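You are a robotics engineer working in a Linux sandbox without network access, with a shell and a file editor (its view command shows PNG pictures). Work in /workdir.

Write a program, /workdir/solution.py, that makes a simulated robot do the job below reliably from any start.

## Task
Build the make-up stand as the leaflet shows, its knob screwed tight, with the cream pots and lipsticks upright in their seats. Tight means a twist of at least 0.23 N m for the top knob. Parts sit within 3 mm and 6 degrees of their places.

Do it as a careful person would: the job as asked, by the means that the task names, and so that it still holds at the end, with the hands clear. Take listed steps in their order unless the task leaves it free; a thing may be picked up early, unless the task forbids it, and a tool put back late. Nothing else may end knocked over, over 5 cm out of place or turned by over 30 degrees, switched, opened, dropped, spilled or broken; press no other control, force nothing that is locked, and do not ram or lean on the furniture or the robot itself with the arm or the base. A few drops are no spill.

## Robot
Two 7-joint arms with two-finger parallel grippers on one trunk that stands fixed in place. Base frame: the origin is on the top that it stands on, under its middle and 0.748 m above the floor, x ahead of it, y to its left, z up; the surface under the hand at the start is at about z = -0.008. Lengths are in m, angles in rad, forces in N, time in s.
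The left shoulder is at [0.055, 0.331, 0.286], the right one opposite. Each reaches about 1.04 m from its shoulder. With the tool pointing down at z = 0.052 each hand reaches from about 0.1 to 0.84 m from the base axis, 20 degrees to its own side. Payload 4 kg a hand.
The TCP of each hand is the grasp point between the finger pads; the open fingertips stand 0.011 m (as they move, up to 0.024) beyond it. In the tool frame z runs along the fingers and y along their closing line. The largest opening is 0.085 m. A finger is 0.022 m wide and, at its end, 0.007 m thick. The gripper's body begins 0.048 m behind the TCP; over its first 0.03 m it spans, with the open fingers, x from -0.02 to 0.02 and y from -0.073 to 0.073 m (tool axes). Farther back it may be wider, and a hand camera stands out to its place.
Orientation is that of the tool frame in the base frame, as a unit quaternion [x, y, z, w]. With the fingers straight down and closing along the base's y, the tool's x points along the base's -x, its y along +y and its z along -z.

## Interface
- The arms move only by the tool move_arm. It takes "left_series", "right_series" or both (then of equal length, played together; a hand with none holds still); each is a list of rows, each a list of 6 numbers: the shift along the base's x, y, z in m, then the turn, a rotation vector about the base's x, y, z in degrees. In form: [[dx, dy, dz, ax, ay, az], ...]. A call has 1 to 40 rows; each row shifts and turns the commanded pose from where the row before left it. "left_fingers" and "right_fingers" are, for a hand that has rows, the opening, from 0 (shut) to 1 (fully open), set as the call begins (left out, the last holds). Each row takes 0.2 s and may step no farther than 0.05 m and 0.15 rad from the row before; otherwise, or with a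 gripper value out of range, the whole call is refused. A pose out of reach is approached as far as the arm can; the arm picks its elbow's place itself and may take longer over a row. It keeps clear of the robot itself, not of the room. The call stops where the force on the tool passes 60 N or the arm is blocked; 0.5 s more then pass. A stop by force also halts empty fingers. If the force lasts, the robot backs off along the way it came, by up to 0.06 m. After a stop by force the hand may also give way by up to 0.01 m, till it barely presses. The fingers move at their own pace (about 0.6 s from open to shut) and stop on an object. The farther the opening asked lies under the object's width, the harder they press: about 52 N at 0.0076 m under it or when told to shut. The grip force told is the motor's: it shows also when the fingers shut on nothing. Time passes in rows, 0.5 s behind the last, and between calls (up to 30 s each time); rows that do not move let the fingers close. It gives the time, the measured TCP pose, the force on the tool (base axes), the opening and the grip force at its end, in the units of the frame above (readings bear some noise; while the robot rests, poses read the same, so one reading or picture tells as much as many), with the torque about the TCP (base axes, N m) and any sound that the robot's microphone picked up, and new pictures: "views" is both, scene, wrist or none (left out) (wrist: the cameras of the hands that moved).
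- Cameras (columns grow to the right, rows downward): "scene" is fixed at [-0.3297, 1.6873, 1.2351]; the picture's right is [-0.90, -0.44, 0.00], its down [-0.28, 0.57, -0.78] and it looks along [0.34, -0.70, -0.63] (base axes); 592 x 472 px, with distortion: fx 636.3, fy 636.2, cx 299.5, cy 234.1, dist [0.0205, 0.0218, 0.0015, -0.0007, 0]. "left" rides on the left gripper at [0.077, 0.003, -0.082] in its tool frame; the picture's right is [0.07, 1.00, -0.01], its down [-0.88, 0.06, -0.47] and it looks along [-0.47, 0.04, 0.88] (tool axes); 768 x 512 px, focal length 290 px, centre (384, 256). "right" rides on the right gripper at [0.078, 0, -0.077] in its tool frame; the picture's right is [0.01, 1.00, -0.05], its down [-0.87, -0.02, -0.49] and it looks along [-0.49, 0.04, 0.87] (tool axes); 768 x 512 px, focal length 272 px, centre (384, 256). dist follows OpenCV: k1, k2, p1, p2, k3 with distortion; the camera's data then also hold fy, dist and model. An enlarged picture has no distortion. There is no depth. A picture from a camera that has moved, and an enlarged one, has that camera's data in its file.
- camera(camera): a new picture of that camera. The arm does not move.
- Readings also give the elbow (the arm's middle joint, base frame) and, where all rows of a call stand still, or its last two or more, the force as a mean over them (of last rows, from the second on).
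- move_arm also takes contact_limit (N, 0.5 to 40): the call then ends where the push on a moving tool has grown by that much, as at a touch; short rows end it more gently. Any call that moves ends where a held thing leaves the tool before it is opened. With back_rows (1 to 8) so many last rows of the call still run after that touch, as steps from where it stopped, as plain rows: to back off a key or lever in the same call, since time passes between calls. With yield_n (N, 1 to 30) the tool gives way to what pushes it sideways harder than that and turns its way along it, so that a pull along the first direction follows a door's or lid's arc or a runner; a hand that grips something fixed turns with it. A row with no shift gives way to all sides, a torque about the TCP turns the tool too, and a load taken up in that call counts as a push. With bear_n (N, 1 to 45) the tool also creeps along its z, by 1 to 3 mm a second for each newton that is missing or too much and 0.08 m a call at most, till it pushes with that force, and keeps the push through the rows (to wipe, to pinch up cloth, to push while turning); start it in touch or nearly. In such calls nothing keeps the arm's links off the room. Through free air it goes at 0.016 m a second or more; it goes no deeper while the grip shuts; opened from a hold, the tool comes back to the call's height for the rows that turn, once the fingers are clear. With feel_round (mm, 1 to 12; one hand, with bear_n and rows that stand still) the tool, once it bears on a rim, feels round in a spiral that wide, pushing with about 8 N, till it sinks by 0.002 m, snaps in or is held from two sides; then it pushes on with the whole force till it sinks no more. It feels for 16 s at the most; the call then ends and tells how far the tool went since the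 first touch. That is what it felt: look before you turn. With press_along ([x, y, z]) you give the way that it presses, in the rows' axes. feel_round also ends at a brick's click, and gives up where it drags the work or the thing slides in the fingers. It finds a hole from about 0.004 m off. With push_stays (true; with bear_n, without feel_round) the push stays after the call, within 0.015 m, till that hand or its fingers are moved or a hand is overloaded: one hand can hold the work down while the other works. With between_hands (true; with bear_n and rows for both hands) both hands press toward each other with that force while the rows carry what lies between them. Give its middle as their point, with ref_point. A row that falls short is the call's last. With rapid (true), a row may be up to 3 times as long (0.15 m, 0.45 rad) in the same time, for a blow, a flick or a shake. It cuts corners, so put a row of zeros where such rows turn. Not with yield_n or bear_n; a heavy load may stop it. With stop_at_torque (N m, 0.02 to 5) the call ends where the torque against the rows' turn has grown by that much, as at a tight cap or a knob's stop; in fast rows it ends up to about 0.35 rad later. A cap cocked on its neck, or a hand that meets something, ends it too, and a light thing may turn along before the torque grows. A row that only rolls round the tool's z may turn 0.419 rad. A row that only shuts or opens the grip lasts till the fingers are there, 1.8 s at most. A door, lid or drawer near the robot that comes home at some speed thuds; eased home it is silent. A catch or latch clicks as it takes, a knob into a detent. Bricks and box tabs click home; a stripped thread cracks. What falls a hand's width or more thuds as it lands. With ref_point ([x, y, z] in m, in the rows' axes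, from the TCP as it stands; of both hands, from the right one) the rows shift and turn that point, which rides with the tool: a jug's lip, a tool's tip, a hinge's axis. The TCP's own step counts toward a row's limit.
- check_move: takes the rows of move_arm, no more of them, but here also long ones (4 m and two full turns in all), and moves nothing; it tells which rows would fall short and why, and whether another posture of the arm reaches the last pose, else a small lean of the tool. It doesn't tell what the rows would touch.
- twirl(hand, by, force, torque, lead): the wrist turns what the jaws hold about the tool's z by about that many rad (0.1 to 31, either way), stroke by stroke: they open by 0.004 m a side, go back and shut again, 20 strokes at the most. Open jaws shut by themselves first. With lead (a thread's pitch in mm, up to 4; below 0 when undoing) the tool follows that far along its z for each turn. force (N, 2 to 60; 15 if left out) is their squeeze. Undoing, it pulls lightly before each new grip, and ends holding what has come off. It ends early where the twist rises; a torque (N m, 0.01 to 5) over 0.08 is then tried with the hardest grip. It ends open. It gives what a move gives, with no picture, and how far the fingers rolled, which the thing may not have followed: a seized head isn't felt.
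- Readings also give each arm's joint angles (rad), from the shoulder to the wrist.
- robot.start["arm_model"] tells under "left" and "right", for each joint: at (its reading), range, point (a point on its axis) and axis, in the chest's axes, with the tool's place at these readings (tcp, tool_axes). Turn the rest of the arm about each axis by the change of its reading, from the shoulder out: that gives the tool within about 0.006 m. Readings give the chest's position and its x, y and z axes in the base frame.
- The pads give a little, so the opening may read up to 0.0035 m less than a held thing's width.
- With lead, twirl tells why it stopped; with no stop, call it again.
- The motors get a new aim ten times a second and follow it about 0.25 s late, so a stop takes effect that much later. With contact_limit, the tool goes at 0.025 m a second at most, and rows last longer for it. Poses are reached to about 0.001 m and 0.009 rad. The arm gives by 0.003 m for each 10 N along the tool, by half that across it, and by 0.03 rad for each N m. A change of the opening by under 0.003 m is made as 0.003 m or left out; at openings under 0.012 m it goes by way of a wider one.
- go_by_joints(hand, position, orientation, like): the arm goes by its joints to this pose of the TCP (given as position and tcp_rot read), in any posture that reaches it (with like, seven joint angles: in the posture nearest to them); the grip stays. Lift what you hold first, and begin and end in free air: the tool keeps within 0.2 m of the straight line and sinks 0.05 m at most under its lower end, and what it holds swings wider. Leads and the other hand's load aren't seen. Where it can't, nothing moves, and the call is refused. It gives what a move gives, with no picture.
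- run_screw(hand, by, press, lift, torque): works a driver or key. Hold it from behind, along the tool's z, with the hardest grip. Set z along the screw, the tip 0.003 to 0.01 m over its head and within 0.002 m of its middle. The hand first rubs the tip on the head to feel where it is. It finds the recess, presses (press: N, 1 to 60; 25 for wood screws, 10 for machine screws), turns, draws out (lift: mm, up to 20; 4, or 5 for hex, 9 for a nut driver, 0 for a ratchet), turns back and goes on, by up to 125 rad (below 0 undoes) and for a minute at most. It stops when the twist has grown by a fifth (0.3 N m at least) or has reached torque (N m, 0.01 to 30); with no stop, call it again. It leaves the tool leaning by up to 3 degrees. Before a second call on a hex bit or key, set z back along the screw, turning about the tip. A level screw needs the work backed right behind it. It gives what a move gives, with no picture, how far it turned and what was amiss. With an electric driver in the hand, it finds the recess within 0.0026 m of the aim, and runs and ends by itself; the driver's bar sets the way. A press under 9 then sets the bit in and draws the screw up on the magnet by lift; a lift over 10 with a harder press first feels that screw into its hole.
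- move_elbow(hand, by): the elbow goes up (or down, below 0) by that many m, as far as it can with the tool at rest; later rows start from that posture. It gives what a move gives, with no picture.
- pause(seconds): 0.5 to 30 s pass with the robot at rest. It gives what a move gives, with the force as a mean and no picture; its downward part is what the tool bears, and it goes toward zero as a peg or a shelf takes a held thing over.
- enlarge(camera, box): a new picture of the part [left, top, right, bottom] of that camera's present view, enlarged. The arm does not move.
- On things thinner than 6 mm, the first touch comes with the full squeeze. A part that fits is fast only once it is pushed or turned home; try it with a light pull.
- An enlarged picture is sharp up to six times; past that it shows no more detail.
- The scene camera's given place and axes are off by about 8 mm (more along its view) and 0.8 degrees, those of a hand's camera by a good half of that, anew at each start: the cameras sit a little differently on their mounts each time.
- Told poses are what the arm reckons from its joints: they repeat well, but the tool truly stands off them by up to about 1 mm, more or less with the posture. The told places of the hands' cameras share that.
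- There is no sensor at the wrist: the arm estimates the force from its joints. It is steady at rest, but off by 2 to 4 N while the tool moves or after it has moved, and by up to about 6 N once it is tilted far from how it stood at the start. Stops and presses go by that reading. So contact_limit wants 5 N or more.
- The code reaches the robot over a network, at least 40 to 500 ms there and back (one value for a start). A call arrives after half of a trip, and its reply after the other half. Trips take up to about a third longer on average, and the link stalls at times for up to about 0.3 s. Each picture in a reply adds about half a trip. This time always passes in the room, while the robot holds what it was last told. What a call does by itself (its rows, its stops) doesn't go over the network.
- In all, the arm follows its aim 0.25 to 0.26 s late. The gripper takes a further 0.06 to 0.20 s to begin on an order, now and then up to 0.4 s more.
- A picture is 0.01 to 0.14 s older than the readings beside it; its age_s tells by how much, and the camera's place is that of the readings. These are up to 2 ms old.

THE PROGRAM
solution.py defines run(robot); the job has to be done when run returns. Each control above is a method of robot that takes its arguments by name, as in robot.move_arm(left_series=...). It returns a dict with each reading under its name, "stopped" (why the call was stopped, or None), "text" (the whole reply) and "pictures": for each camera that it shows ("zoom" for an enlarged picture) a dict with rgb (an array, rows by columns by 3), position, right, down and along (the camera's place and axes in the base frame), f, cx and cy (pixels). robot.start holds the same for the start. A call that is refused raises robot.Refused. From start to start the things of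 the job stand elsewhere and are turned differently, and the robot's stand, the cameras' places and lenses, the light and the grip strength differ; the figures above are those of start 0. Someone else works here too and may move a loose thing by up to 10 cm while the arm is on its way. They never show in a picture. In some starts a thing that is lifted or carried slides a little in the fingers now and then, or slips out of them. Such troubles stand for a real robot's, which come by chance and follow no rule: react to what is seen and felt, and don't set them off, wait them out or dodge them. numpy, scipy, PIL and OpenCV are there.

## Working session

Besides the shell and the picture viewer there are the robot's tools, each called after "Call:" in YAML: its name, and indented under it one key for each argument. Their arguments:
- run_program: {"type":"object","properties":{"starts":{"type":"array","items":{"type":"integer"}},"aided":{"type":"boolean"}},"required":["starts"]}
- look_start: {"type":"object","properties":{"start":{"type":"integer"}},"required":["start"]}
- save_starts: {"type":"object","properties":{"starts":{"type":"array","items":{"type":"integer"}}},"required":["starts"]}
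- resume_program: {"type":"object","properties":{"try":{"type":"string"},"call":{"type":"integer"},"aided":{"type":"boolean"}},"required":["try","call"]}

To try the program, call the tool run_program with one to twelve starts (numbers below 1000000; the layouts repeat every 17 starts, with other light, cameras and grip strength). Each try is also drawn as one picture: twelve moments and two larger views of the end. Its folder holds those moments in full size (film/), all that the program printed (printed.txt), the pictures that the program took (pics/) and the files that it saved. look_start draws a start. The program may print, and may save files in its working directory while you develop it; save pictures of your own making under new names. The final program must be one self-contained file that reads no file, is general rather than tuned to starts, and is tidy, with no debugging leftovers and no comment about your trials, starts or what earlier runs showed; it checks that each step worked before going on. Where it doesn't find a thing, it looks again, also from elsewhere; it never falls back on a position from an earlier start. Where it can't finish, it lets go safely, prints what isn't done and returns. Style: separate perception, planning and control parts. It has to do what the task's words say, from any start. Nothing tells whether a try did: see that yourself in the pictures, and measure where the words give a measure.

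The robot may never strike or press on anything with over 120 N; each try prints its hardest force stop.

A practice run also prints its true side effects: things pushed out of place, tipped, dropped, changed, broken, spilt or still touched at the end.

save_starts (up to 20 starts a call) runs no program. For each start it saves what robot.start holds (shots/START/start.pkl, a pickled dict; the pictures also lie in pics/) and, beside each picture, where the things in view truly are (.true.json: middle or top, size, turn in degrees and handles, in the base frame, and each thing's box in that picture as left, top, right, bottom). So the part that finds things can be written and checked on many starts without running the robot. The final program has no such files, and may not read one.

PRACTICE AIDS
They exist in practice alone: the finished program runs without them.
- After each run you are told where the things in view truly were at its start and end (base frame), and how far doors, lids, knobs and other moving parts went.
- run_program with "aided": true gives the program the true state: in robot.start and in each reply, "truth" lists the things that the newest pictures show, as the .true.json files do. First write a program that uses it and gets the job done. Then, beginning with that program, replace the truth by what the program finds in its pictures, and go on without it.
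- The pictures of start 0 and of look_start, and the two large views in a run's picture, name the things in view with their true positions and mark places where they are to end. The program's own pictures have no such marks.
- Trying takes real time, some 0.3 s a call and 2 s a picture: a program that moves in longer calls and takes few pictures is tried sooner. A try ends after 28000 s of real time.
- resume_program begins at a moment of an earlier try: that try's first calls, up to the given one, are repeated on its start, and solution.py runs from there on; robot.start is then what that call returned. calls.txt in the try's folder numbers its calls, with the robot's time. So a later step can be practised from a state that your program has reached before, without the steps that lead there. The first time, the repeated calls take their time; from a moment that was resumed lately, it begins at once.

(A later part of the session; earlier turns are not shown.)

```bash
cd /workdir && cat src/k_handler.py
```

```text
# =====================================================================================
# Control: picking up, putting down and screwing
# =====================================================================================

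class Handler(Scout):
    """Handles parts, guided by the camera of the hand that does it."""

    # Where to try after each look if a part does not go in: mm across and along the fingers' closing line.
    NUDGES = [[(0, 0), (0, 0), (1, 0), (-1, 0)],
              [(0, 0), (0, 0.8), (0, -0.8), (2, 0), (-2, 0)],
              [(0, 0), (1.2, 0.8), (-1.2, -0.8), (1.2, -0.8), (-1.2, 0.8)]]
    TIGHT, TWIST_NOISE = 0.24, 0.1  # N m
    STROKE, PITCH = 4.8, 1.25  # of the wrist in rad, of the knob's thread in mm

    def _hover(self, options, height, opening=None, **manner):
        """Goes to a height above the first of the options that can be reached, and returns that option."""
        tools = [raised(option.tool, height) for option in options[:12]]
        above = [option._replace(tool=tool, joints=option.arm.kinematics.follow([option.joints], tool[None], 6)[0][0])
                 for option, tool in zip(options, tools)]
        taken = self.go(above, opening, **manner)
        return taken._replace(tool=raised(taken.tool, -height))

    def _views_of(self, arm, thing, thorough=False):
        """A close view of a thing below the hand, and before that one from aside if it may sit askew."""
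        views, above = [], arm.pose
        shifts = [above[:3, 1] * side + UP * up for up in (0, 0.05) for side in (0.08, -0.08, 0.05, -0.05)]
        if (thorough or may_sit_askew(thing)) and self.shift(arm, shifts):
            views.append(arm.look(thing.corners))
            arm.move(above)
        return views + [arm.look(thing.corners)]

    def _refind(self, thing, views, first):
        found = refound(self.scene.settled(thing) if first else thing, views, self.scene.near(thing), first)
        if not found:
            self.scene.lose([thing])
            raise Trouble(f"the {thing.kind} is no longer where it was")
        thing.pose = self.scene.settled(found).pose

    def pick(self, transfer):
        _, arm, thing, hold, grasp, joints = transfer
        note("PICK", arm.name, thing.kind, thing.middle, "cost %.1f lean %.0f" % (transfer.cost, 180 - tilt_of(grasp) / DEG))  #dev
        self._hover([Option(0, arm, thing.pose @ grasp, joints)], HOVER, hold.opening, wary=len(self.scene.filled) < 2)
        self.check_below(arm)
        planned = thing.pose
        self._refind(thing, self._views_of(arm, thing), first=True)
        if gap(planned, thing.pose)[1] > 20 * DEG or not self.planner.can_grip(self.scene, transfer):
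            raise Trouble(f"the {thing.kind} needs another grip than it seemed to")
        arm.move(hold.withdrawn(thing.pose @ grasp, thing, 0.01))
        self._refind(thing, [arm.look(thing.corners)], first=False)
        arm.move(hold.withdrawn(thing.pose @ grasp, thing, 0.003))
        if arm.feel(raised(thing.pose @ grasp, -hold.plunge)) > 3 * MM:
            raise Trouble(f"the fingers met something on their way to the {thing.kind}")
        load = thing.at(inverse(arm.pose) @ thing.pose)
        if not (arm.grip_gently if thing.kind == "pot" else arm.grip)(hold.width):
            arm.open_to(hold.opening)
            raise Trouble(f"the fingers did not get hold of the {thing.kind}")
        self.scene.lose([thing])
        arm.load, arm.hold = load, hold
        arm.move(raised(arm.pose, 0.012), raised(arm.pose, 0.04))

    def shove(self, thing, options, shift):
        """Slides a thing along with shut fingers, which push it from behind or else bear on it."""
        _, arm, tool, _ = self._hover(options, HOVER, 0.0)
        note("SHOVE", arm.name, thing.kind, shift, apply(inverse(thing.pose), apply(tool, UP * .024)))  #dev
        self.scene.lose([thing])
        on_top = (apply(tool, UP * finger_reach(0)) - thing.middle) @ shift > 0
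        arm.feel(raised(tool, -3 * MM * on_top))
        for way in [-4.5 * MM * UP] * int(on_top) + [shift, 0.008 * (UP - unit(shift))]:
            arm.feel(shifted(arm.pose, way), 15)

    def _check_load(self, arm, may_slide=True, in_doubt=False):
        """Looks how the load sits in the fingers. It counts as having slid only if that fits clearly better.

        Where that is in doubt, the other hand's camera has to tell: the hand's own sees a divider only edge on, for one.
        """
        held, others = arm.held, self.scene.near(arm.held)
        view = arm.look(held.corners, of_load=True)
        fit = steady_in_grip(held, view, others, arm.pose)
        if "divider" in held.kind and not arm.hold.plunge:
            in_doubt |= fit.weakest < 0.5
        elif may_slide and fit.weakest < 0.8:
            slid = slid_in_grip(held, view, others, arm.pose)
            if slid.support > 0.97 * fit.support and slid.quality + slid.weakest > fit.quality + fit.weakest + 0.2:
                in_doubt |= slid.quality * slid.count < 1.1 * fit.quality * fit.count
                note("SLID", in_doubt)  #dev
                fit = slid
        if may_slide and in_doubt and held.shape.radius < 0.06 and (side_view := self._view_from_aside(arm)):
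            slid = slid_in_grip(held, side_view, others, arm.pose)
            fit = steady_in_grip(held.at(slid.pose), view, others, arm.pose) if slid.quality > 0.6 else fit
        if fit.quality > 0.3 or fit.count < 20:
            arm.load = held.at(inverse(arm.pose) @ fit.pose)

    def _view_from_aside(self, holder):
        """A close view of an arm's load from the other hand, or None if that cannot get one."""
        try:
            arm = self.go(self.planner.side_looks(self.scene, holder), LOOKING_WIDTH, make_way=False).arm
        except NoRoute:
            return None
        view = arm.look(holder.held.corners, 0.02)
        view.screens += holder.outlook(holder.pose).screens[:1]
        self.rest(arm)
        return view

    def _carry(self, arm, goal, symmetry, height):
        """Takes the load to a height above a goal, and returns the like turn in which it arrives."""
        tools = goal @ like_turns(symmetry) @ inverse(arm.load.pose)
        options = self.planner.options(arm, self.planner.space(self.scene), tools, hand_balls(arm.hold.opening), height, -3 * MM)
        return inverse(goal) @ self._hover(by_cost(options), height).tool @ arm.load.pose

    @staticmethod
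    def _lower(arm, goal, entry):
        """Takes the load down to a goal, by feel from where it may meet something."""
        tool = goal @ inverse(arm.load.pose)
        if arm.pose[2, 3] > tool[2, 3] + entry + 0.015:
            arm.move(raised(tool, entry + 0.012))
        arm.move(raised(tool, entry + 0.004))
        arm.feel(raised(tool, -MM))

    @staticmethod
    def release(arm):
        """Lets go of the load, lifts the fingers clear of it, and returns it."""
        thing, arm.load = arm.held, None
        arm.open_to(arm.hold.opening)
        arm.rise_to(arm.hold.withdrawn(arm.pose, thing, 0.02)[2, 3])
        return thing

    def set_down(self, arm, goal):
        """Stands the load on the table."""
        note("SET DOWN", arm.name, arm.load.kind, goal[:3, 3])  #dev
        goal = goal @ self._carry(arm, goal, arm.load.shape.symmetry, HOVER)
        self._check_load(arm)
        self._lower(arm, goal, 0.01)
        self._check_load(arm, may_slide="divider" not in arm.load.kind)
        if (gap(arm.held.pose, goal) > [5 * MM, 5 * DEG]).any():
            raise Trouble(f"something is in the way where the {arm.load.kind} was to stand")
        self.scene.take_in(self.release(arm))

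    def _sight_stand(self, arm, place):
        """Finds the stand anew with the loaded hand above a place. A tier in the hand has to be held aside for that."""
        scene, above = self.scene, arm.pose
        anchors = [scene.part_at(anchor) for anchor in scene.anchors(place)]
        if "tier" in place.kind:
            marks = [anchors[0].corners[::9], apply(scene.stand, np.outer(np.linspace(110, STUD_TOP, 9), UP) * scene.unit)]
            shifts = [heading(turn * DEG) * way for turn in range(0, 360, 30) for way in (0.1, 0.14, 0.18)]
            self.shift(arm, sorted(shifts, key=lambda shift: 3 * norm(shift) - sum(
                in_sight(points, arm.outlook(shifted(above, shift))).mean() for points in marks)))
            if place.kind == "large tier":
                self.check_below(arm)
        for anchor in scene.anchors(place):
            if not scene.sight_stand(anchor, place, arm.look(scene.telling_corners(anchor))):
                raise Trouble(f"the {anchor.kind} is not where it was")
        if arm.pose is not above:
            arm.move(above)

    def _work_in(self, arm, place, goal, nudges):
        """Lowers the load at each of the nudges till it is down, or so deep that it will settle. Tells whether it is."""
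        closing, entry, enough = arm.pose[:3, 1], place.entry, 2.5 * MM
        for across, along in nudges:
            self._lower(arm, shifted(goal, (across * np.cross(closing, UP) + along * closing) * MM), entry)
            self._check_load(arm, may_slide=place.kind == "pot")
            entry = arm.held.pose[2, 3] - goal[2, 3]
            note("DOWN", place.kind, across, along, "off", (difference(arm.held.pose, goal) / np.repeat([MM, DEG], 3)).round(1))  #dev
            if entry < enough:
                return True
            enough = np.clip(0.3 * (place.entry - place.proud), 2.5 * MM, 8 * MM)
            arm.rise_to(arm.pose[2, 3] + 0.008)
        return False

    def insert(self, arm, place):
        """Puts the load into its place on the stand."""
        scene = self.scene
        note("INSERT", arm.name, place.kind, scene.places.index(place))  #dev
        turn = self._carry(arm, scene.goal(place), arm.load.shape.symmetry, place.entry + 0.03)
        height = arm.pose[2, 3]
        for attempt, nudges in enumerate(self.NUDGES):
            self._check_load(arm, in_doubt=attempt > 0)
            self._sight_stand(arm, place)
            goal = scene.goal(place) @ turn
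            if self._work_in(arm, place, goal, nudges):
                break
            arm.rise_to(height)
        else:
            raise Trouble(f"the {place.kind} does not go into its place")
        part = self.release(arm).at(goal)
        others = scene.near(part)
        scene.filled.append(place)
        for thorough in (False, True):
            found = as_left(part, self._views_of(arm, part, thorough), others)
            note("LEFT", place.kind, "off", (difference((found or part).pose, goal) / np.repeat([MM, DEG], 3)).round(1))  #dev
            if found and scene.sits_well(found, place):
                return
        scene.filled.remove(place)
        if not found:
            raise Dropped(part, "did not stay in its place")
        scene.take_in(found)
        raise Trouble(f"the {place.kind} does not sit well")

    def _straddle(self, option):
        """Puts the fingers loosely round a long divider, which keeps the stand from turning."""
        scene, arm = self.scene, option.arm
        tier = scene.steps[1][0]
        tool = inverse(scene.stand) @ option.tool
        self.go([option._replace(tool=option.tool @ pose(-STRADDLING_WAY * UP))], STRADDLING_WIDTH)
        if not scene.sight_stand(tier, Place("hand", tool), arm.look(scene.telling_corners(tier)), least=0.35):
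            raise Trouble("the large tier is not where it was")
        arm.move(scene.stand @ tool @ pose(-STRADDLING_WAY * UP))
        arm.way_out = arm.pose
        if arm.feel(scene.stand @ tool) > 5 * MM:
            raise Trouble("the fingers met something on their way to hold the stand")
        arm.open_to(7.5 * MM)

    def tighten(self, place):
        """Screws the knob down with one hand while the other holds the stand."""
        scene, plan = self.scene, self.planner.screwing(self.scene)
        if not plan:
            raise NoRoute("the hands have no room to screw the knob down")
        holding, turning = plan
        arm, hold = turning.arm, holds(scene.part_at(place), scene.unit)[0]
        note("TIGHTEN", arm.name, holding.cost, turning.cost)  #dev
        self._straddle(holding)
        self._hover([turning], HOVER, hold.opening, make_way=False)
        axes, grip_height = turning.tool[:3, :3], hold.grasps[hold.costs.argmin()][2, 3]
        free_twists, twists = [], []
        knob = self._sight_knob(arm, place)
        arm.move(hold.withdrawn(pose(knob + UP * grip_height, axes), scene.part_at(place).at(pose(knob)), 0.005))
        for _ in range(16):
            arm.roll(arm.room_to_roll() - self.STROKE - 0.5, 0.4)
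            if arm.feel(pose(knob + UP * grip_height, tool_axes(yaw_of(arm.pose)))) > 3 * MM or not arm.grip(hold.width, hardest=True):
                raise Trouble("the fingers did not get hold of the knob")
            free_twists.append(arm.twist)
            sink = min(self.STROKE / (2 * math.pi) * self.PITCH * scene.unit, max(knob[2] - scene.part_at(place).pose[2, 3], 0))
            arm.roll(self.STROKE, 0.12, sink, stop_at_torque=0.3)
            free_twists += [] if arm.stopped else [arm.twist]
            tight = arm.stopped and self._gets_tight(arm, twists, np.median(free_twists))
            arm.open_to(hold.opening)
            if tight:
                arm.rise_to(arm.pose[2, 3] + HOVER)
                if self._sight_knob(arm, place)[2] > scene.part_at(place).pose[2, 3] + 3 * MM:
                    raise Trouble("the knob binds before it is down")
                return
            knob = knob - UP * sink
        raise Trouble("the knob does not get tight")

    def _gets_tight(self, arm, twists, zero):
        """Inches the knob round till the mean of the latest twists shows beyond doubt that it is tight. Tells whether it did."""
        for twist in arm.inch_round():
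            twists.append(twist - zero)
            if any(np.mean(twists[-count:]) > self.TIGHT + 2.5 * self.TWIST_NOISE / math.sqrt(count) for count in range(3, len(twists) + 1)):
                note("TIGHT", np.array(twists[-8:]))  #dev
                return True
        return False

    def _sight_knob(self, arm, place):
        """Where the knob is on its thread."""
        scene, tier = self.scene, self.scene.anchors(place)[0]
        if not scene.sight_stand(tier, place, arm.look(scene.telling_corners(tier)), range(-12, 7, 3)):
            raise Trouble("the small tier is not where it was")
        seated, others = scene.part_at(place), scene.built(but=place)
        view = arm.look(seated.corners, 0.02)
        start = slide([seated.at(raised(seated.pose, up)) for up in np.arange(0, place.proud + 2 * MM, MM)], view, others, 0.5 * MM)
        fit = Fit(start, [view], [0.0005, 0.0005, 0.002, 0.003, 0.003, 0.003], others, 2 * MM, spacing=fine_spacing(start))
        shot("knob", view, seated, fit, others)  #dev
        if not bears_out(fit, seated, view, others, 0.35):
            scene.filled.remove(place)
            raise Dropped(seated, "has come off")
        return fit.pose[:3, 3]

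    def back_off(self, arm):
        """Takes an arm out of whatever it was doing."""
        if arm.way_out is not None:
            way_out, arm.way_out = arm.way_out, None
            arm.open_to(STRADDLING_WIDTH)
            arm.move(way_out)
        elif not arm.load and arm.squeeze > 0.5:
            arm.open_to(arm.width + 0.01)
```

```bash
cd /workdir && cat src/h_plan.py
```

```text
# =====================================================================================
# Planning: grasps, transfers, views and the building site
# =====================================================================================

HOVER = 0.07  # how far above a grip the hand stops to look
LOOKING_WIDTH = 0.014  # an opening at which the fingers hide little
STRADDLING_WIDTH, STRADDLING_WAY = 0.016, 0.035  # the opening at which, and the way by which, they go over a divider


class Hold:
    """A way to grip a part: tool poses in its frame, one for each lean, that take the fingers down to a point.

    The point is given for the part at the pose rest. From there the fingers go on by plunge, perhaps to the table.
    """

    def __init__(self, lowest, yaw, width, leans, beyond=8 * MM, cost=0.0, rest=np.eye(4), plunge=0.0):
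        leans = np.array(leans) * DEG
        self.width, self.opening, self.plunge = width, max(width + 0.008, LOOKING_WIDTH), plunge
        self.costs = cost + leans ** 2
        pads = [pose(lowest + UP * (beyond * math.cos(lean) + 0.011 * abs(math.sin(lean))), tool_axes(yaw, lean)) for lean in leans]
        self.grasps = inverse(rest) @ pads @ pose(UP * (beyond - finger_reach(width)))

    def withdrawn(self, tool, thing, by):
        """A tool that grips a thing, drawn up in the plane of its pads till the fingertips are that far from it."""
        way = unit(UP - tool[:3, 1] * tool[2, 1])
        tips = apply(tool, [(side, 0, finger_reach(self.width)) for side in (-0.011, 0.011)])
        return shifted(tool, way * ((thing.corners @ way).max() - (tips @ way).min() + by))


def holds(thing, u):
    """The ways to grip a part."""
    kind, shape = thing.kind, thing.shape

    def up_to(lean):
        return range(-lean, lean + 1, 10)

    def by_top(depth, lean, axes=UPRIGHT, **more):
        _, width, height = np.ptp(shape.corners @ axes.T, axis=0)
        return Hold(UP * max(height - depth * u, 4 * MM), 0, width, up_to(lean), rest=shape.resting(axes), **more)

    if kind == "foot":
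        return [Hold(UP * (POST_TOP - 25) * u, 0, 2 * shape.solids[1].half[1], up_to(40))]
    if "tier" in kind:
        rim, lowest, small = shape.radius - TIER_WALL * u / 2, TIER_FLOOR * u + 2.5 * MM, kind == "small tier"
        ways = [Hold(heading(turn * DEG) * rim + UP * lowest, (turn + side) * DEG, TIER_WALL * u, up_to(10 if small else 20), beyond=4 * MM)
                for turn in (17, 73) for side in (-90, 90)]
        return ways + [Hold(UP * (HUB_TOP - 8.3) * u, 0, 2 * HUB_HALF * u, up_to(10), beyond=3 * MM, cost=3)] * small
    if "divider" in kind:
        usual = by_top(18 if kind == "long divider" else 16, 40, beyond=6 * MM)
        others = [by_top(16, 50, axes, cost=0.5) for axes in (ON_SIDE, ON_HEAD)] + [by_top(0, 50, ON_FACE, cost=0.5, plunge=3.7 * MM)]
    else:
        usual = by_top({"pot": 24, "knob": 17, "lipstick": 26, "sleeve": 18}[kind], 50, beyond=7 * MM)
        others = [by_top(30, 50, axes, cost=0.5) for axes in (ON_SIDE, ON_HEAD)] + [by_top(shape.half[0] / u + 4, 50, ON_SIDE, cost=1.5)]
    return [usual] + others * thing.tipped


def viewing_poses(mount, point, leans, ranges, yaws=range(0, 360, 30)):
    """Tool poses that show a point in the part of the picture that the fingers leave free. Lean 0 looks straight down."""
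    aside = 10 * DEG
    sight = np.array([-math.sin(aside), 0, math.cos(aside)])
    return np.array([pose(point, tool_axes(yaw * DEG, lean * DEG - aside)) @ pose(-mount[:3, 3] - distance * sight)
                     for yaw in yaws for lean in leans for distance in ranges])


def resting_poses(shape, axes, spot):
    """The poses in which a part may be put down on a spot with these axes, turned in any way."""
    span = 360 // (shape.symmetry or 8) if axes is UPRIGHT else 360
    return [upright(*spot, yaw * DEG) @ shape.resting(axes) for yaw in range(0, span, 45)]


Option = namedtuple("Option", "cost arm tool joints")
Transfer = namedtuple("Transfer", "cost arm thing hold grasp joints")
NO_TRANSFER = Transfer(np.inf, *[None] * 5)


def by_cost(choices):
    """Those of the choices that are possible, the cheapest first."""
    return sorted((choice for choice in choices if choice.cost < np.inf), key=lambda choice: choice.cost)


def effort(joints, others):
    return 0.3 * np.abs(joints - others).max(-1)


class Planner:
    """Chooses arms, grasps and postures. One arm works at a time while the other rests out of its way.

    variety is how much chance adds to the costs, so that what has failed is not done again in just the same way.
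    It also lets the fingers go into tighter places.
    """

    def __init__(self, arms):
        self.arms, self.variety, self.chance = arms, 0.0, np.random.default_rng(0)
        self.trunk = MAST + [(arm.kinematics.shoulder * [1, 1, 0], arm.kinematics.shoulder, 0.062) for arm in arms]

    def space(self, scene, but=None):
        return Space(scene.room, [thing for thing in scene.things() if thing is not but], self.trunk)

    def other(self, arm):
        return self.arms[arm is self.arms[0]]

    def reach(self, arm, space, balls, other_joints=None):
        other = self.other(arm)
        rods = arm_rods(other.kinematics, other.rest if other_joints is None else other_joints)
        return Reach(arm.kinematics, space.with_rods(rods), balls)

    def start_cost(self, arm, joints):
        """What it takes to get an arm to these postures, and the other one out of its way."""
        other = self.other(arm)
        return effort(joints, arm.joints) + effort(other.joints, other.rest) + self.variety * self.chance.random(joints.shape[:-1])

    def options(self, arm, space, tools, balls, rise=0.0, least=MM):
        """An option for each tool pose, of endless cost if the arm cannot take it."""
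        joints, costs = self.reach(arm, space, balls).postures(tools, rise, least)
        return [Option(cost, arm, *rest) for cost, *rest in zip(costs + self.start_cost(arm, joints), tools, joints)]

    def rests(self, arm, space):
        """Options for an arm to wait high up, drawn in and turned outward."""
        shoulder = arm.kinematics.shoulder
        sides = [(side * DEG, yaw * DEG) for side in range(-90, 91, 30) for yaw in (-90, 0, 90)]
        tools = np.array([pose(shoulder + heading(side) * 0.28 + UP * 0.17, tool_axes(side + yaw)) for side, yaw in sides])
        joints, costs = self.reach(arm, space, hand_balls(0.06), self.other(arm).joints).postures(tools, least=0.025)
        costs += [abs(side - math.copysign(1, shoulder[1])) + 0.1 * abs(yaw) + min(self.variety, 1) * self.chance.random() for side, yaw in sides]
        return by_cost(Option(cost, arm, *rest) for cost, *rest in zip(costs, tools, joints))

    def looks(self, space, point, leans, ranges, arms):
        """Options to look at a point with an empty hand."""
        return by_cost(option for arm in arms for option in self.options(
            arm, space, viewing_poses(arm.mount, point, leans, ranges), hand_balls(LOOKING_WIDTH), least=0.025))

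    def side_looks(self, scene, holder):
        """Options for the other hand to look at a load along the line in which the fingers close on it."""
        arm, held = self.other(holder), holder.held
        space = self.space(scene).with_rods(arm_rods(holder.kinematics, holder.joints))
        screens, options = scene.near(held) + holder.outlook(holder.pose).screens[:1], []
        for option in self.looks(space, held.middle, (35, 50, 65), (0.25, 0.35, 0.45), [arm]):
            view = arm.outlook(option.tool)
            worth = abs(unit(held.middle - view.eye) @ holder.pose[:3, 1]) * in_sight(held.corners, view, screens).mean()
            options.append(option._replace(cost=option.cost + 6 * crowding(worth, 0.15, 0.9)))
        return by_cost(options)

    def overviews(self, scene, interest, visited, radius, inset):
        """The options to look down on each new spot that is within radius of one of interest, and by inset within the table."""
        spots = np.mgrid[-0.2:0.9:0.05, -1:1.05:0.05].reshape(2, -1).T
        apart, away = (np.min([np.full(len(spots), np.inf)] + [norm(spots - point[:2]) for point in points], axis=0)
                       for points in (visited, interest))
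        costs = away + sum(0.3 * norm(spots - point) for point in visited[-1:])
        space, inside = self.space(scene), np.array([cv2.pointPolygonTest(scene.room.border, tuple(spot), True) for spot in spots])
        for index in sorted(np.flatnonzero((apart > 0.13) & (away < radius) & (inside > inset)), key=costs.__getitem__):
            arms = [arm for arm in self.arms if norm(spots[index] - arm.kinematics.shoulder[:2]) < 0.75]
            yield self.looks(space, np.r_[spots[index], scene.room.level], [0], [0.53, 0.44], [arm for arm in arms if not arm.load] or arms)

    def grips(self, arm, space, hold, frame, symmetry, rise):
        """Postures and costs for gripping a part at a pose, indexed by the hold's lean and by the part's like turns."""
        tools = frame @ like_turns(symmetry) @ hold.grasps[:, None]
        least = MM * (1 - min(2 * self.variety, 2.5))
        joints, costs = self.reach(arm, space, hand_balls(hold.opening)).postures(tools.reshape(-1, 4, 4), rise, least)
        slope = 2 * crowding(1 - np.abs(tools[..., 2, 1]), 0.1, 0.85)
        return joints.reshape(*tools.shape[:2], 7), costs.reshape(tools.shape[:2]) + slope

    def transfers(self, scene, things, goals, rise):
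        """For each of the things, the best transfer to each of the goals."""
        table, placings = [[NO_TRANSFER] * len(goals) for _ in things], {}
        for row, thing in zip(table, things):
            space, symmetry = self.space(scene, but=thing), thing.shape.symmetry
            for arm, hold in itertools.product(self.arms, holds(thing, scene.unit)):
                picks, pick_costs = self.grips(arm, space, hold, thing.pose, symmetry, HOVER)
                pick_costs = pick_costs + hold.costs[:, None] + self.start_cost(arm, picks)
                for column, goal in enumerate(goals if pick_costs.min() < np.inf else []):
                    key = arm, hold.grasps.tobytes(), column
                    if key not in placings:
                        placings[key] = self.grips(arm, space, hold, goal, symmetry, rise)
                    puts, put_costs = placings[key]
                    costs = pick_costs[:, :, None] + put_costs[:, None] + effort(picks[:, :, None], puts[:, None])
                    lean, turn, _ = np.unravel_index(costs.argmin(), costs.shape)
                    if costs.min() < row[column].cost:
                        grasp = like_turns(symmetry)[turn] @ hold.grasps[lean]
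                        row[column] = Transfer(costs.min(), arm, thing, hold, grasp, picks[lean, turn])
        return table

    def can_grip(self, scene, transfer):
        """Whether the grip of a transfer is possible with its thing where that is now."""
        tool, balls = transfer.thing.pose @ transfer.grasp, hand_balls(transfer.hold.opening)
        return bool(by_cost(self.options(transfer.arm, self.space(scene, but=transfer.thing), tool[None], balls, least=-3 * MM)))

    def pairings(self, scene, places):
        """Loose parts matched to places of one step, as (transfer, place), the cheapest first."""
        things = scene.stock(places[0].kind)
        goals = [scene.goal(place) for place in places]
        table = self.transfers(scene, things, goals, max(places[0].entry + 0.03, HOVER))
        costs = np.reshape([[min(transfer.cost, 99) for transfer in row] for row in table], (len(things), len(places)))
        pairs = [(table[row][column], places[column]) for row, column in zip(*linear_sum_assignment(costs))]
        return sorted((pair for pair in pairs if pair[0].cost < np.inf), key=lambda pair: pair[0].cost)

    def free_spots(self, scene, radius, near):
        """Spots among the kit with bare table to a radius round them, the nearest to a point first."""
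        level, space = scene.room.level, self.space(scene)
        spots = np.mgrid[0.16:0.66:0.03, -0.75:0.76:0.03, level:level + 1].reshape(3, -1).T
        ring = [0.6 * radius * heading(turn * 45 * DEG) for turn in range(8)]
        spots = spots[space.top_within(spots[:, None] + ring, 0.35 * radius + 0.03).max(1) < level + 0.004]
        away = norm(spots - scene.stand[:3, 3]) - radius
        spots = spots[(away > scene.shapes["large tier"].radius + 0.05) & (away < 0.4)]
        awkward = np.min([np.abs(norm((spots - arm.kinematics.shoulder)[:, :2]) - 0.45) for arm in self.arms], axis=0)
        cramped, chosen = space.top_within(spots, 0.08) > level + 0.1, [near]
        for spot in spots[np.argsort(norm((spots - near)[:, :2]) + 2 * np.maximum(awkward - 0.08, 0) + 0.3 * cramped)]:
            chosen += [spot] if all(norm(spot - other) > 0.08 for other in chosen) else []
        return chosen[1:13]

    def staging(self, scene, things, places=()):
        """A transfer of one of the things to a free spot, and that goal; or None.

        From there it can be taken to one of the places. Failing that, a tipped thing is set as upright as it can be.
        """
        for thing in things:
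            without = scene.supposing(loose=[other for other in scene.loose if other is not thing])
            spots, makeshifts = self.free_spots(scene, thing.shape.radius, thing.middle), []
            for axes in [UPRIGHT] + [ON_SIDE, ON_FACE] * thing.tipped:
                for spot in spots:
                    goals, ends = resting_poses(thing.shape, axes, spot), [scene.goal(place) for place in places]
                    ends += [] if axes is UPRIGHT else resting_poses(thing.shape, UPRIGHT, spot)
                    moves = [move for move in zip(self.transfers(scene, [thing], goals, HOVER)[0], goals) if move[0].cost < np.inf]
                    onward = self.transfers(without, [thing.at(goal) for _, goal in moves], ends, HOVER)
                    costs = [move[0].cost + min((transfer.cost for transfer in row), default=0) for move, row in zip(moves, onward)]
                    if min(costs, default=np.inf) < np.inf:
                        return moves[np.argmin(costs)]
                    makeshifts += moves * thing.tipped
                if makeshifts:
                    return min(makeshifts, key=lambda move: move[0].cost)
        return None

    def shove(self, scene, thing):
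        """Options for shut fingers to come down behind or on a thing, and a shift that slides it into the open; or None."""
        space, core, balls = self.space(scene, but=thing), apply(thing.pose, thing.shape.core), hand_balls(0.0)

        def room(shifts):
            return min((other.distance(core + np.reshape(shifts, (-1, 1, 3))).min() for other in scene.near(thing)), default=1)

        choices = []
        for turn in np.radians(range(0, 360, 15)):
            shifts = np.linspace(0, 0.06, 7)[:, None] * heading(turn)
            if room(shifts) < min(room(shifts[0]), 0) - MM:
                continue
            behind, aside, below = ((thing.corners - thing.middle) @ rot_z(turn)).min(0)
            gain = self.grippable(scene.supposing(loose=[other for other in scene.loose if other is not thing]),
                                  thing.at(shifted(thing.pose, shifts[5]))) + 20 * min(room(shifts[5]), 0.05)
            for ahead, side in itertools.product((behind - 0.016, -0.2 * behind, -0.6 * behind), (0, 0.6, -0.6)):
                lowest = thing.middle + rot_z(turn) @ [ahead, side * aside, below + 1.5 * MM]
                tools = np.vstack([Hold(lowest, turn + yaw * DEG, 0.0, (-30, 0, 30), beyond=0).grasps for yaw in range(0, 360, 90)])
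                tools = tools[np.all([space.hand_clearance(shifted(tools, shift), balls) > 0 for shift in shifts], axis=0)]
                if len(tools) and (ahead < 0 or norm((core - lowest)[:, :2]).min() < 8 * MM):
                    options = by_cost(option._replace(cost=option.cost + norm(option.tool[:2, 2])) for arm in self.arms
                                      for option in self.options(arm, space, tools, balls, HOVER, 0))
                    choices += [(option.cost + abs(side) - 2 * gain, options, shifts[-1]) for option in options[:1]]
        return min(choices, key=lambda choice: choice[0])[1:] if choices else None

    def screwing(self, scene):
        """Options for one hand to straddle a long divider and for the other to turn the knob, or None."""
        knob = scene.part_at(scene.knob_place)
        hold = holds(knob, scene.unit)[0]
        space, choices = self.space(scene.supposing(filled=[place for place in scene.filled if not place.proud])), []
        for turner in self.arms:
            tools = knob.pose @ like_turns(0) @ hold.grasps[hold.costs.argmin()]
            turning = by_cost(self.options(turner, space, tools, hand_balls(hold.opening), HOVER))
            if not turning or space.hand_clearance(tools, hand_balls(hold.opening)).min() < MM:
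                continue
            start = min(turning, key=lambda option: abs(option.joints[6]) + option.cost)
            axis = start.tool[:3, 3] + np.outer([0.05, 0.11, 0.17, 0.3], UP)
            swept = space.with_rods([(axis[0], axis[1], 0.08), (axis[2], axis[3], 0.125)])
            tools = np.array([scene.part_at(place).pose @ pose(np.array([30, 0, 33]) * scene.unit, tool_axes(side, lean * math.cos(side)))
                              @ pose(-0.017 * UP) for place in scene.filled if place.kind == "long divider"
                              for side in (0, math.pi) for lean in np.radians([40, 50, 60, 70])])
            holder = self.other(turner)
            joints, costs = self.reach(holder, swept, hand_balls(STRADDLING_WIDTH), start.joints).postures(
                tools @ pose(-STRADDLING_WAY * UP), 0.04)
            reached = holder.kinematics.follow(joints, tools)[1]
            choices += [(option.cost + start.cost, option, start) for option in by_cost(
                Option(cost, holder, *rest) for cost, *rest in zip(np.where(reached, costs, np.inf), tools, joints))]
        return min(choices, key=lambda choice: choice[0])[1:] if choices else None

    @staticmethod
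    def in_the_way(scene, stand):
        """The loose things that have to go before the stand can be built at a pose."""
        def gap_to(thing):
            return norm((thing.corners - stand[:3, 3])[:, :2]).min()

        radii = {"large tier": scene.shapes["foot"].radius, "foot": -1}
        return [thing for thing in scene.loose + scene.racks if
                gap_to(thing) < radii.get(thing.kind, scene.shapes["large tier"].radius) + 0.012]

    def extra_moves(self, scene, stand, most):
        """How many moves beyond the leaflet's it takes to build the stand at a pose, if fewer than most."""
        cleared = self.in_the_way(scene, stand)
        extra = len(cleared)
        scene = scene.supposing(stand=stand, filled=scene.steps[0],
                                loose=[thing for thing in scene.loose if thing not in cleared and thing.kind != "foot"])
        for places in scene.steps[1:]:
            kind, served = places[0].kind, [place for _, place in self.pairings(scene, places)]
            extra += (len(scene.stock(kind)) - len(served)) * (3 if "divider" in kind else 1.2)
            scene = scene.supposing(filled=scene.filled + places, loose=[thing for thing in scene.loose if thing.kind != kind])
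            if extra >= most or not all(self.grippable(scene, scene.part_at(place)) for place in places if place not in served) or \
                    (places[0].proud and not self.screwing(scene)):
                note("site fails at", kind, extra, len(served))  #dev
                return np.inf
        return extra

    def grippable(self, scene, thing):
        space = self.space(scene, but=thing)
        return any(self.grips(arm, space, hold, thing.pose, thing.shape.symmetry, HOVER)[1].min() < np.inf
                   for arm in self.arms for hold in holds(thing, scene.unit))

    def shut_in(self, scene):
        """The loose parts that can be gripped now, but no longer when the stand has grown up to their step."""
        def at_its_step(thing):
            last = max(index for index, place in enumerate(scene.places) if place.kind == thing.kind)
            return scene.supposing(filled=scene.places[:last + 1], loose=[], stand=shifted(
                scene.stand, 5 * MM * unit((thing.middle - scene.stand[:3, 3]) * [1, 1, 0])))

        return [thing for thing in scene.loose if thing.shape.radius < 0.025 and not self.grippable(at_its_step(thing), thing)
                and self.grippable(scene, thing)]

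    def hindrances(self, scene, things):
        """The loose parts next to those of the things that cannot be gripped for such parts, the nearest first."""
        hemmed_in = [thing for thing in things if not self.grippable(scene, thing) and self.grippable(scene.supposing(loose=[]), thing)]
        return [other for thing in hemmed_in for other in sorted(scene.near(thing), key=lambda other: other.distance(thing.corners).min())
                if other in scene.loose]

    def site(self, scene, foot):
        """The pose at which to build the stand: where the foot is, unless another saves work."""
        def clutter(stand):
            return sum(1 if thing.shape.radius < 0.025 else 99 for thing in self.in_the_way(scene, stand))

        best = foot.pose
        least = self.extra_moves(scene, best, 20) if clutter(best) < 20 else np.inf
        if least <= 1:
            return best
        level = scene.room.level
        spots = np.mgrid[0.24:0.55:0.02, -0.5:0.51:0.02, level:level + 1].reshape(3, -1).T
        spots = spots[self.space(scene.supposing(loose=[], racks=[])).top_within(spots, 0.09) < level + 0.004]
        strain = np.max([np.abs(norm((spots - arm.kinematics.shoulder)[:, :2]) - 0.46) for arm in self.arms], axis=0)
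        ranks = np.array([clutter(pose(spot)) for spot in spots]) + 10 * strain + norm(spots - foot.pose[:3, 3])
        tried = []
        for spot in spots[[index for index in np.argsort(ranks) if ranks[index] < 20]]:
            if len(tried) >= 10 or any(norm(spot - other) < 0.05 for other in tried) or clutter(pose(spot)) + 1 >= least:
                continue
            tried.append(spot)
            cleared = self.in_the_way(scene, pose(spot))
            bare = scene.supposing(loose=[thing for thing in scene.loose if thing not in cleared])
            for stand in (upright(*spot, yaw * DEG) for yaw in (0, 45)):
                if clutter(stand) + 1 < least and self.transfers(bare, [foot], [stand], HOVER)[0][0].cost < np.inf:
                    extra = 1 + self.extra_moves(scene, stand, min(least - 1, 20))
                    note("site", spot, yaw_of(stand), extra)  #dev
                    best, least = (stand, extra) if extra < least else (best, least)
        return best
```

```bash
cd /workdir && cat src/g_space.py src/i_arm.py
```

```text
# =====================================================================================
# Planning: free room, postures and routes
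# =====================================================================================

# The robot's camera mast, as rods of (one end, the other, radius).
MAST = [((0, 0, 0), (0, 0, 0.03), 0.053), ((-0.1, 0, 0.08), (0.045, 0, 0.08), 0.033), ((0, 0, 0.09), (-0.27, 0, 1.09), 0.028)]


class Space:
    """The room left free by what stands on the table, known or not, and by rods that stand for the robot.

    It is kept as maps of the greatest height within several distances of each spot.
    """

    STEP, UNIT = Room.STEP / 2, 0.1 * MM
    RINGS = np.array([0, 1, 2, 3, 4, 6, 8, 10, 13, 16, 20, 25, 31, 38, 46])

    def __init__(self, room, things, rods=()):
        self.level, self.rods = room.level, list(rods)
        self.maps = self._room_maps(room, room.changes).copy()
        for thing in things:
            low, patch = self._thing_maps(thing.shape, thing.pose.tobytes())
            window = self.maps[low[0]:, low[1]:][:len(patch), :patch.shape[1]]
            np.maximum(window, patch[:len(window), :window.shape[1]], out=window)

    @classmethod
    def _spread(cls, heights):
        maps = [np.int16(heights / cls.UNIT)]
        for inner, ring in zip(cls.RINGS, cls.RINGS[1:]):
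            source, more = (maps[0], ring) if ring <= 4 else (maps[-1], ring - inner)
            maps.append(cv2.dilate(source, np.uint8(np.hypot(*np.mgrid[-more:more + 1, -more:more + 1]) <= more + 0.3)))
        return cv2.merge(maps)

    @classmethod
    @functools.lru_cache(1)
    def _room_maps(cls, room, _changes):
        return cls._spread((room.heights() + np.float32(room.level)).repeat(2, 0).repeat(2, 1))

    @classmethod
    @functools.lru_cache(100)
    def _thing_maps(cls, shape, pose_bytes):
        """The first cell of a window round a thing, and the maps within it."""
        frame = np.frombuffer(pose_bytes).reshape(4, 4)
        cells = (apply(frame, shape.corners)[:, :2] - Room.CORNER) / cls.STEP
        low = np.maximum(cells.min(0).astype(int) - cls.RINGS[-1], 0)
        heights = np.full(np.ptp(cells, axis=0).astype(int) + 2 * cls.RINGS[-1] + 2, -1.0)
        for solid in shape.solids:
            corners = apply(frame, solid.corners)
            covered = np.argwhere(fill(np.zeros(heights.shape, np.uint8), (corners[:, :2] - Room.CORNER) / cls.STEP - low, 1))
            if tilt_of(frame) < 3 * DEG:
                spots = np.c_[(covered + low) * cls.STEP + Room.CORNER, np.full(len(covered), corners[:, 2].mean())]
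                covered = covered[solid.distance(apply(inverse(frame), spots)) < 0]
            np.maximum.at(heights, tuple(covered.T), corners[:, 2].max())
        return low, cls._spread(heights)

    def with_rods(self, rods):
        space = copy.copy(self)
        space.rods = self.rods + list(rods)
        return space

    def tops(self, points):
        """The greatest height within each of the rings round the points."""
        cells = np.clip(((points[..., :2] - Room.CORNER) / self.STEP).round(), 0, np.array(self.maps.shape[:2]) - 1).astype(int)
        return self.maps[cells[..., 0], cells[..., 1]] * np.float32(self.UNIT)

    def top_within(self, points, distance):
        return self.tops(points)[..., min(np.searchsorted(self.RINGS * self.STEP, distance), len(self.RINGS) - 1)]

    def clearance(self, centres, radii):
        """The least gap that each set of balls leaves."""
        above = np.maximum(np.float32(centres[..., 2:]) - self.tops(centres), 0)
        gaps = np.sqrt((above ** 2 + np.float32(np.r_[0, self.RINGS[:-1] + 0.5] * self.STEP) ** 2).min(-1))
        for start, end, radius in self.rods:
            along, away = np.subtract(end, start), centres - start
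            share = np.clip(away @ along / (along @ along), 0, 1)
            gaps = np.minimum(gaps, norm(away - share[..., None] * along) - radius)
        return (gaps - radii).min(-1)

    def hand_clearance(self, tools, balls):
        return self.clearance(balls[:, :3] @ tools[:, :3, :3].transpose(0, 2, 1) + tools[:, None, :3, 3], balls[:, 3])


def crowding(gaps, least, ample):
    """A cost that grows from nothing at an ample gap to one at the least, and is endless below that."""
    return np.where(gaps < least, np.inf, np.clip((ample - gaps) / (ample - least), 0, 1) ** 2)


class Reach:
    """Where an arm can go in a space with a hand and load that are given as balls."""

    SWIVELS = (0, 0.35, -0.35, 0.7, -0.7)
    LEAST_MARGINS = np.array([0.15, 0.06, 0.15, 0.05, 0.15, 0.06, 0.2])
    RUNG, CEILING = 0.04, 0.5
    ABOVE_POST, ABOVE_PARTS = 0.19, 0.085

    def __init__(self, kinematics, space, balls):
        self.kinematics, self.space, self.balls = kinematics, space, balls

    def _arm_clearance(self, places):
        shoulder, elbow, wrist = self.kinematics.shoulder, places[:, None, 3], places[:, None, 5]
        upper = shoulder + np.linspace(0.5, 1, 5)[:, None] * (elbow - shoulder)
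        lower = elbow + np.linspace(0.15, 1, 6)[:, None] * (wrist - elbow)
        return self.space.clearance(np.concatenate([upper, lower], axis=1), 0.068)

    def clearance(self, joints):
        tools, places, _ = self.kinematics.forward(joints)
        return np.minimum(self._arm_clearance(places), self.space.hand_clearance(tools, self.balls))

    def _strain(self, joints, slack=0.0):
        """A cost for being near the joints' limits, a stretched elbow or wrist, or obstacles with the arm."""
        return crowding(self.kinematics.margins(joints) + slack, self.LEAST_MARGINS, self.LEAST_MARGINS + 0.25).sum(1) + \
            crowding(joints[:, 3] + slack, 0.3, 0.7) + crowding(np.abs(joints[:, 5]) + slack, 0.15, 0.4) + \
            crowding(self._arm_clearance(self.kinematics.forward(joints)[1]) + slack / 10, 0.012, 0.04)

    def postures(self, targets, rise=0.0, least=MM):
        """The best posture for each tool pose from which the tool can also go up by rise, and its cost."""
        room, slack = 2 * crowding(self.space.hand_clearance(targets, self.balls), least, least + 0.012), 10 * max(MM - least, 0)
        joints, costs = np.zeros((len(targets), 7)), np.full(len(targets), np.inf)
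        for swivel in self.SWIVELS:
            index = np.flatnonzero(room + abs(swivel) < costs)
            if not len(index):
                continue
            low, reached = self.kinematics.solve(targets[index], swivel)
            cost = room[index] + abs(swivel) + np.where(reached, self._strain(low, slack), np.inf)
            if rise:
                high, reached = self.kinematics.follow(low, raised(targets[index], rise), 5)
                cost += np.where(reached & (np.abs(high - low).max(1) < 1.2), self._strain(high, slack) / 2, np.inf)
            better = cost < costs[index]
            joints[index[better]], costs[index[better]] = low[better], cost[better]
        return joints, costs

    def straight(self, joints, shift, least=MM):
        """The posture after a straight move of the tool, or None if the arm cannot make it."""
        tool, joints = self.kinematics.forward(joints[None])[0], joints[None]
        least = min(least, self.clearance(joints)[0] - MM)
        for share in np.linspace(0, 1, math.ceil(norm(shift) / 0.02) + 1)[1:]:
            joints, reached = self.kinematics.follow(joints, shifted(tool, share * shift), 2)
            if not reached[0] or self.kinematics.margins(joints).min() < 0.02 or joints[0, 3] < 0.2 or \
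                    self.clearance(joints)[0] < least:
                return None
        return joints[0]

    def _ladder(self, joints):
        """The posture and those straight above it."""
        rungs = [joints]
        for _ in np.arange(self.kinematics.forward(joints[None])[0][0, 2, 3] + self.RUNG, self.CEILING, self.RUNG):
            higher = self.straight(rungs[-1], self.RUNG * UP)
            if higher is None:
                break
            rungs.append(higher)
        return rungs

    def _margins(self, joints, least, floor=ABOVE_PARTS):
        """How much clearer and higher the postures are than a swing needs, which stays above what may have been moved."""
        tools = self.kinematics.forward(joints)[0]
        lowest = (tools[:, 2, :3] @ self.balls[:, :3].T + tools[:, 2, 3:] - self.balls[:, 3]).min(1)
        return np.minimum(lowest - self.space.level - floor, self.clearance(joints) - least)

    def _free(self, start, end, *needs):
        """Whether a swing is free. From an end that is short of margin it has to lead to more."""
        path = np.linspace(start, end, 4 * int(np.abs(end - start).max() / 0.2) + 5)
        for part in (path[::4], path):
            margins, places = self._margins(part, *needs), self.kinematics.forward(part)[0][:, :3, 3]
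            excused = np.min([margins[i] - MM + 0.2 * norm(places - places[i]) for i in (0, -1)], axis=0)
            if (margins < np.minimum(excused, 0)).any():
                return False
        return True

    def route(self, start, end, rest):
        """Postures that lead from above start to above end by turning the joints evenly, or None."""
        ups, downs = self._ladder(start), self._ladder(end)
        for needs in ((0.022, self.ABOVE_POST), (0.022, self.ABOVE_PARTS), (0.008, self.ABOVE_PARTS)):
            firsts, lasts = (np.flatnonzero(self._margins(np.array(rungs), *needs) > 0) for rungs in (ups, downs))
            for first, last in sorted(itertools.product(firsts, lasts), key=sum):
                if self._free(ups[first], downs[last], *needs):
                    return [ups[first], downs[last]]
        return self._detour(ups[-1], downs[-1], rest)

    def _detour(self, start, end, rest):
        """A route by way of postures that are scattered round and between its ends and the arm's rest, or None."""
        chance, corners = np.random.default_rng(0), np.array([start, end, rest])
        scattered = np.vstack([(chance.dirichlet([0.5] * 3, (150, 7)) * corners.T).sum(-1),
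                               corners.repeat(50, 0) + chance.normal(0, 0.2, (150, 7))])
        scattered = scattered[self._strain(scattered) < np.inf]
        for least in (0.012, 0.004):
            stops = scattered[self._margins(scattered, least) > 0]
            firsts, lasts = ([home] + [stop for stop in stops[np.argsort(norm(stops - home))[:60:2]] if self._free(home, stop, least)]
                             for home in (start, end))
            ways = [[start, first, last, end] for first, last in itertools.product(firsts, lasts)]
            for way in sorted(ways, key=lambda way: np.abs(np.diff(way, axis=0)).max(1).sum())[:200]:
                if self._free(way[1], way[2], least):
                    return way
        return None


def arm_rods(kinematics, joints):
    """An arm at a posture, as rods."""
    tool, places, _ = (value[0] for value in kinematics.forward(joints[None]))
    palm, camera, tips = apply(tool, [(0, 0, -0.07), (0.07, 0, -0.125), (0, 0, -0.01)])
    return [(kinematics.shoulder, places[3], 0.075), (places[3], places[5], 0.068), (places[5], palm, 0.075),
            (palm, camera, 0.055), (palm, tips, 0.05)]


# =====================================================================================
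# Control: one arm with its gripper and camera
# =====================================================================================

class Trouble(Exception):
    """A step did not go as planned."""


class NoRoute(Trouble):
    """No way is free for an arm."""


class Refusal(Trouble):
    """The robot has refused a call."""


class Dropped(Trouble):
    """A part has fallen, somewhere below where it was thought to be."""

    def __init__(self, thing, how):
        super().__init__(f"the {thing.kind} {how}")
        self.thing = thing


class Arm:
    """load is the thing that the hand holds, with its pose in the tool's frame, and hold is the way it is held."""

    FULL_WIDTH = 0.085
    FREE_BOX = (166, 0, 602, 290)  # the part of the picture beyond the fingers

    def __init__(self, robot, name):
        start = robot.start
        self.robot, self.name = robot, name
        self.kinematics = Kinematics(start["arm_model"][name], pose(start["chest position"], np.array(start["chest axes"]).T))
        self.load = self.hold = self.palette = self.way_out = None
        self._read(start)
        self.rest = self.joints
        self.first_view = View(start["pictures"][name])
        self.mount, self.correction = inverse(self.pose) @ self.first_view.told, pose()

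    def _read(self, reply):
        def reading(name):
            return reply[f"{self.name}_{name}"]

        self.pose = pose(reading("position"), Rotation.from_quat(reading("tcp_rot")).as_matrix())
        self.joints = self.kinematics.follow([reading("joint angles")], self.pose[None], 2)[0][0]
        self.width, self.squeeze, self.twist = reading("width"), reading("gripper_force"), reading("moment")[2]
        self.stopped = reply["stopped"]
        trace(self, reply)  #dev
        if self.load and self._has_lost_load():
            lost, self.load = self.held, None
            raise Dropped(lost, "slipped out of the fingers")

    def _has_lost_load(self):
        """A gentle grip hardly shows in the readings, so the camera has the last word on that."""
        if self.width < max(self.hold.width - 4 * MM, MM):
            return True
        return self.squeeze < 0.5 and presence(self.held, self.look(self.held.corners, of_load=True), []) < 0.5

    @property
    def held(self):
        return self.load.at(self.pose @ self.load.pose)

    def balls(self):
        """The hand as it is now, with its load."""
        return np.vstack([hand_balls(self.width)] + ([thing_balls(self.load)] if self.load else []))

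    def _order(self, control, **arguments):
        try:
            reply = control(**arguments)
        except self.robot.Refused as refusal:
            raise Refusal(f"the {self.name} arm refused to move: {refusal}") from None
        self._read(reply)

    def _rows(self, rows, opening=None, **limits):
        if opening is not None:
            limits[f"{self.name}_fingers"] = float(np.clip(opening / self.FULL_WIDTH, 0, 1))
        rows = np.array(rows) / np.repeat([1, DEG], 3)
        self._order(self.robot.move_arm, **{f"{self.name}_series": rows.tolist()}, **limits)

    def _rows_through(self, targets, step):
        rows = []
        for start, end in zip([self.pose, *targets], targets):
            count = max(math.ceil((gap(start, end) / [step, 0.12]).max()), 1)
            rows += [difference(end, start) / count] * count
        return rows

    def _check_arrival(self, target):
        if self.stopped or (gap(self.pose, target) > [0.006, 0.04]).any():
            raise Trouble(f"the {self.name} arm did not get where it was sent: {self.stopped or 'out of reach'}")

    def move(self, *targets, opening=None):
        """Moves the tool in straight lines through the poses. It goes on if the load has only slid in the fingers."""
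        self._rows(self._rows_through(targets, 0.025 if self.load else 0.04), opening)
        if "left the tool" in (self.stopped or ""):
            self._rows(self._rows_through(targets[-1:], 0.025))
        self._check_arrival(targets[-1])

    def rise_to(self, height, opening=None):
        """Goes straight up to a height, as far as the arm can."""
        self._rows(self._rows_through([raised(self.pose, max(height - self.pose[2, 3], 0))], 0.04), opening)

    def feel(self, target, force=8):
        """Moves towards a pose till the tool meets that much force. Returns how far it stopped short."""
        self._rows(self._rows_through([target], 0.02), contact_limit=force)
        return gap(self.pose, target)[0]

    def swing(self, joints):
        """Turns all joints evenly to a posture. Where the robot will not, it goes by halves, and at last by rows."""
        legs = np.linspace(self.joints, joints, math.ceil((np.abs(joints - self.joints) / np.r_[[1.1] * 6, 3.3]).max() + 1e-9) + 1)
        for start, like in zip(legs, legs[1:]):
            way = self.kinematics.forward(np.linspace(start, like, 5)[1:])[0]
            try:
                self._order(self.robot.go_by_joints, hand=self.name, position=way[-1][:3, 3].tolist(), like=like.tolist(),
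                            orientation=Rotation.from_matrix(way[-1][:3, :3]).as_quat().tolist())
            except Refusal:
                note("REFUSED", start, like, __import__("sys").exc_info()[1])  #dev
                if np.abs(like - start).max() > 0.4:
                    self.swing((start + like) / 2)
                    self.swing(like)
                else:
                    self.move(*way)
            self._check_arrival(way[-1])

    def travel(self, route):
        """Goes up to the route and along it."""
        first = self.kinematics.forward(route[0][None])[0][0]
        if gap(first, self.pose)[0] > 0.01:
            self.move(first)
        for before, joints in zip(route, route[1:]):
            if joints is not before:
                self.swing(joints)

    def open_to(self, opening):
        self._rows([np.zeros(6)], opening)

    def grip(self, width, hardest=False):
        """Grips a sturdy thing firmly, and tells whether it has the expected width."""
        self.open_to(0.0 if hardest else width - 0.008)
        return self.squeeze > 5 and -min(3.5 * MM, width - MM) < self.width - width < 2.5 * MM

    def grip_gently(self, width):
        """Shuts a little farther each time till the fingers just bear on a fragile thing, and tells whether they do."""
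        for under in np.arange(0.8, 2.7, 0.33) * MM:
            if self.width < width + 2 * MM:
                self.open_to(width + 4 * MM)
            self.open_to(width - under)
            at_once = self.squeeze
            if at_once > 1.0:
                self._order(self.robot.pause, seconds=0.5)
                if at_once + 2 * self.squeeze > 3 * 1.4:
                    return True
        return False

    def roll(self, angle, step, sink=0.0, **limits):
        """Turns the upright tool clockwise, as seen from above, by step in each row."""
        count = max(math.ceil(abs(angle) / step - 1e-6), 1)
        self._rows([np.array([0, 0, -sink, 0, 0, -angle]) / count] * count, **limits)

    def room_to_roll(self):
        """How far the wrist can still turn the upright tool clockwise."""
        low, high = self.kinematics.limits[6]
        return self.joints[6] - low if self.kinematics.forward(self.joints[None])[2][0, 6, 2] > 0 else high - self.joints[6]

    def inch_round(self):
        """Turns on in small steps, and yields the twist after each."""
        for _ in range(min(16, int(self.room_to_roll() / 0.06) - 2)):
            self.roll(0.06, 0.03)
            yield self.twist

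    def _view(self, picture, of_load=False):
        view = View(picture, self.correction, self.outlook(self.pose).screens[:1 if of_load else None])
        if self.palette:
            view.masks = self.palette.masks(view)
        return view

    def outlook(self, tool):
        """A view without a picture of its own, which tells what the camera would have before it at a tool pose."""
        view = copy.copy(self.first_view)
        view.camera = tool @ self.mount @ self.correction
        view.screens = [Thing("hand", hand_shape(self.width, MM), tool)]
        view.screens += [self.load.at(tool @ self.load.pose)] if self.load else []
        return view

    def look(self, points, margin=0.012, of_load=False):
        """An enlarged view of the points and of a margin round them."""
        outlook = self.outlook(self.pose)
        pixels, border = outlook.project(points), margin / outlook.pixel_size(points.mean(0))
        low = np.clip(pixels.min(0) - border, 0, outlook.size - 64)
        high = np.clip(pixels.max(0) + border, low + 64, outlook.size)
        reply = self.robot.enlarge(camera=self.name, box=np.r_[low, high].astype(int).tolist())
        return self._view(reply["pictures"]["zoom"], of_load)

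    def wide_view(self):
        return self._view(self.robot.camera(camera=self.name)["pictures"][self.name])

    def overview(self):
        """The whole picture, and an enlarged one of what lies beyond the fingers."""
        return [self.wide_view(), self._view(self.robot.enlarge(camera=self.name, box=list(self.FREE_BOX))["pictures"]["zoom"])]
```

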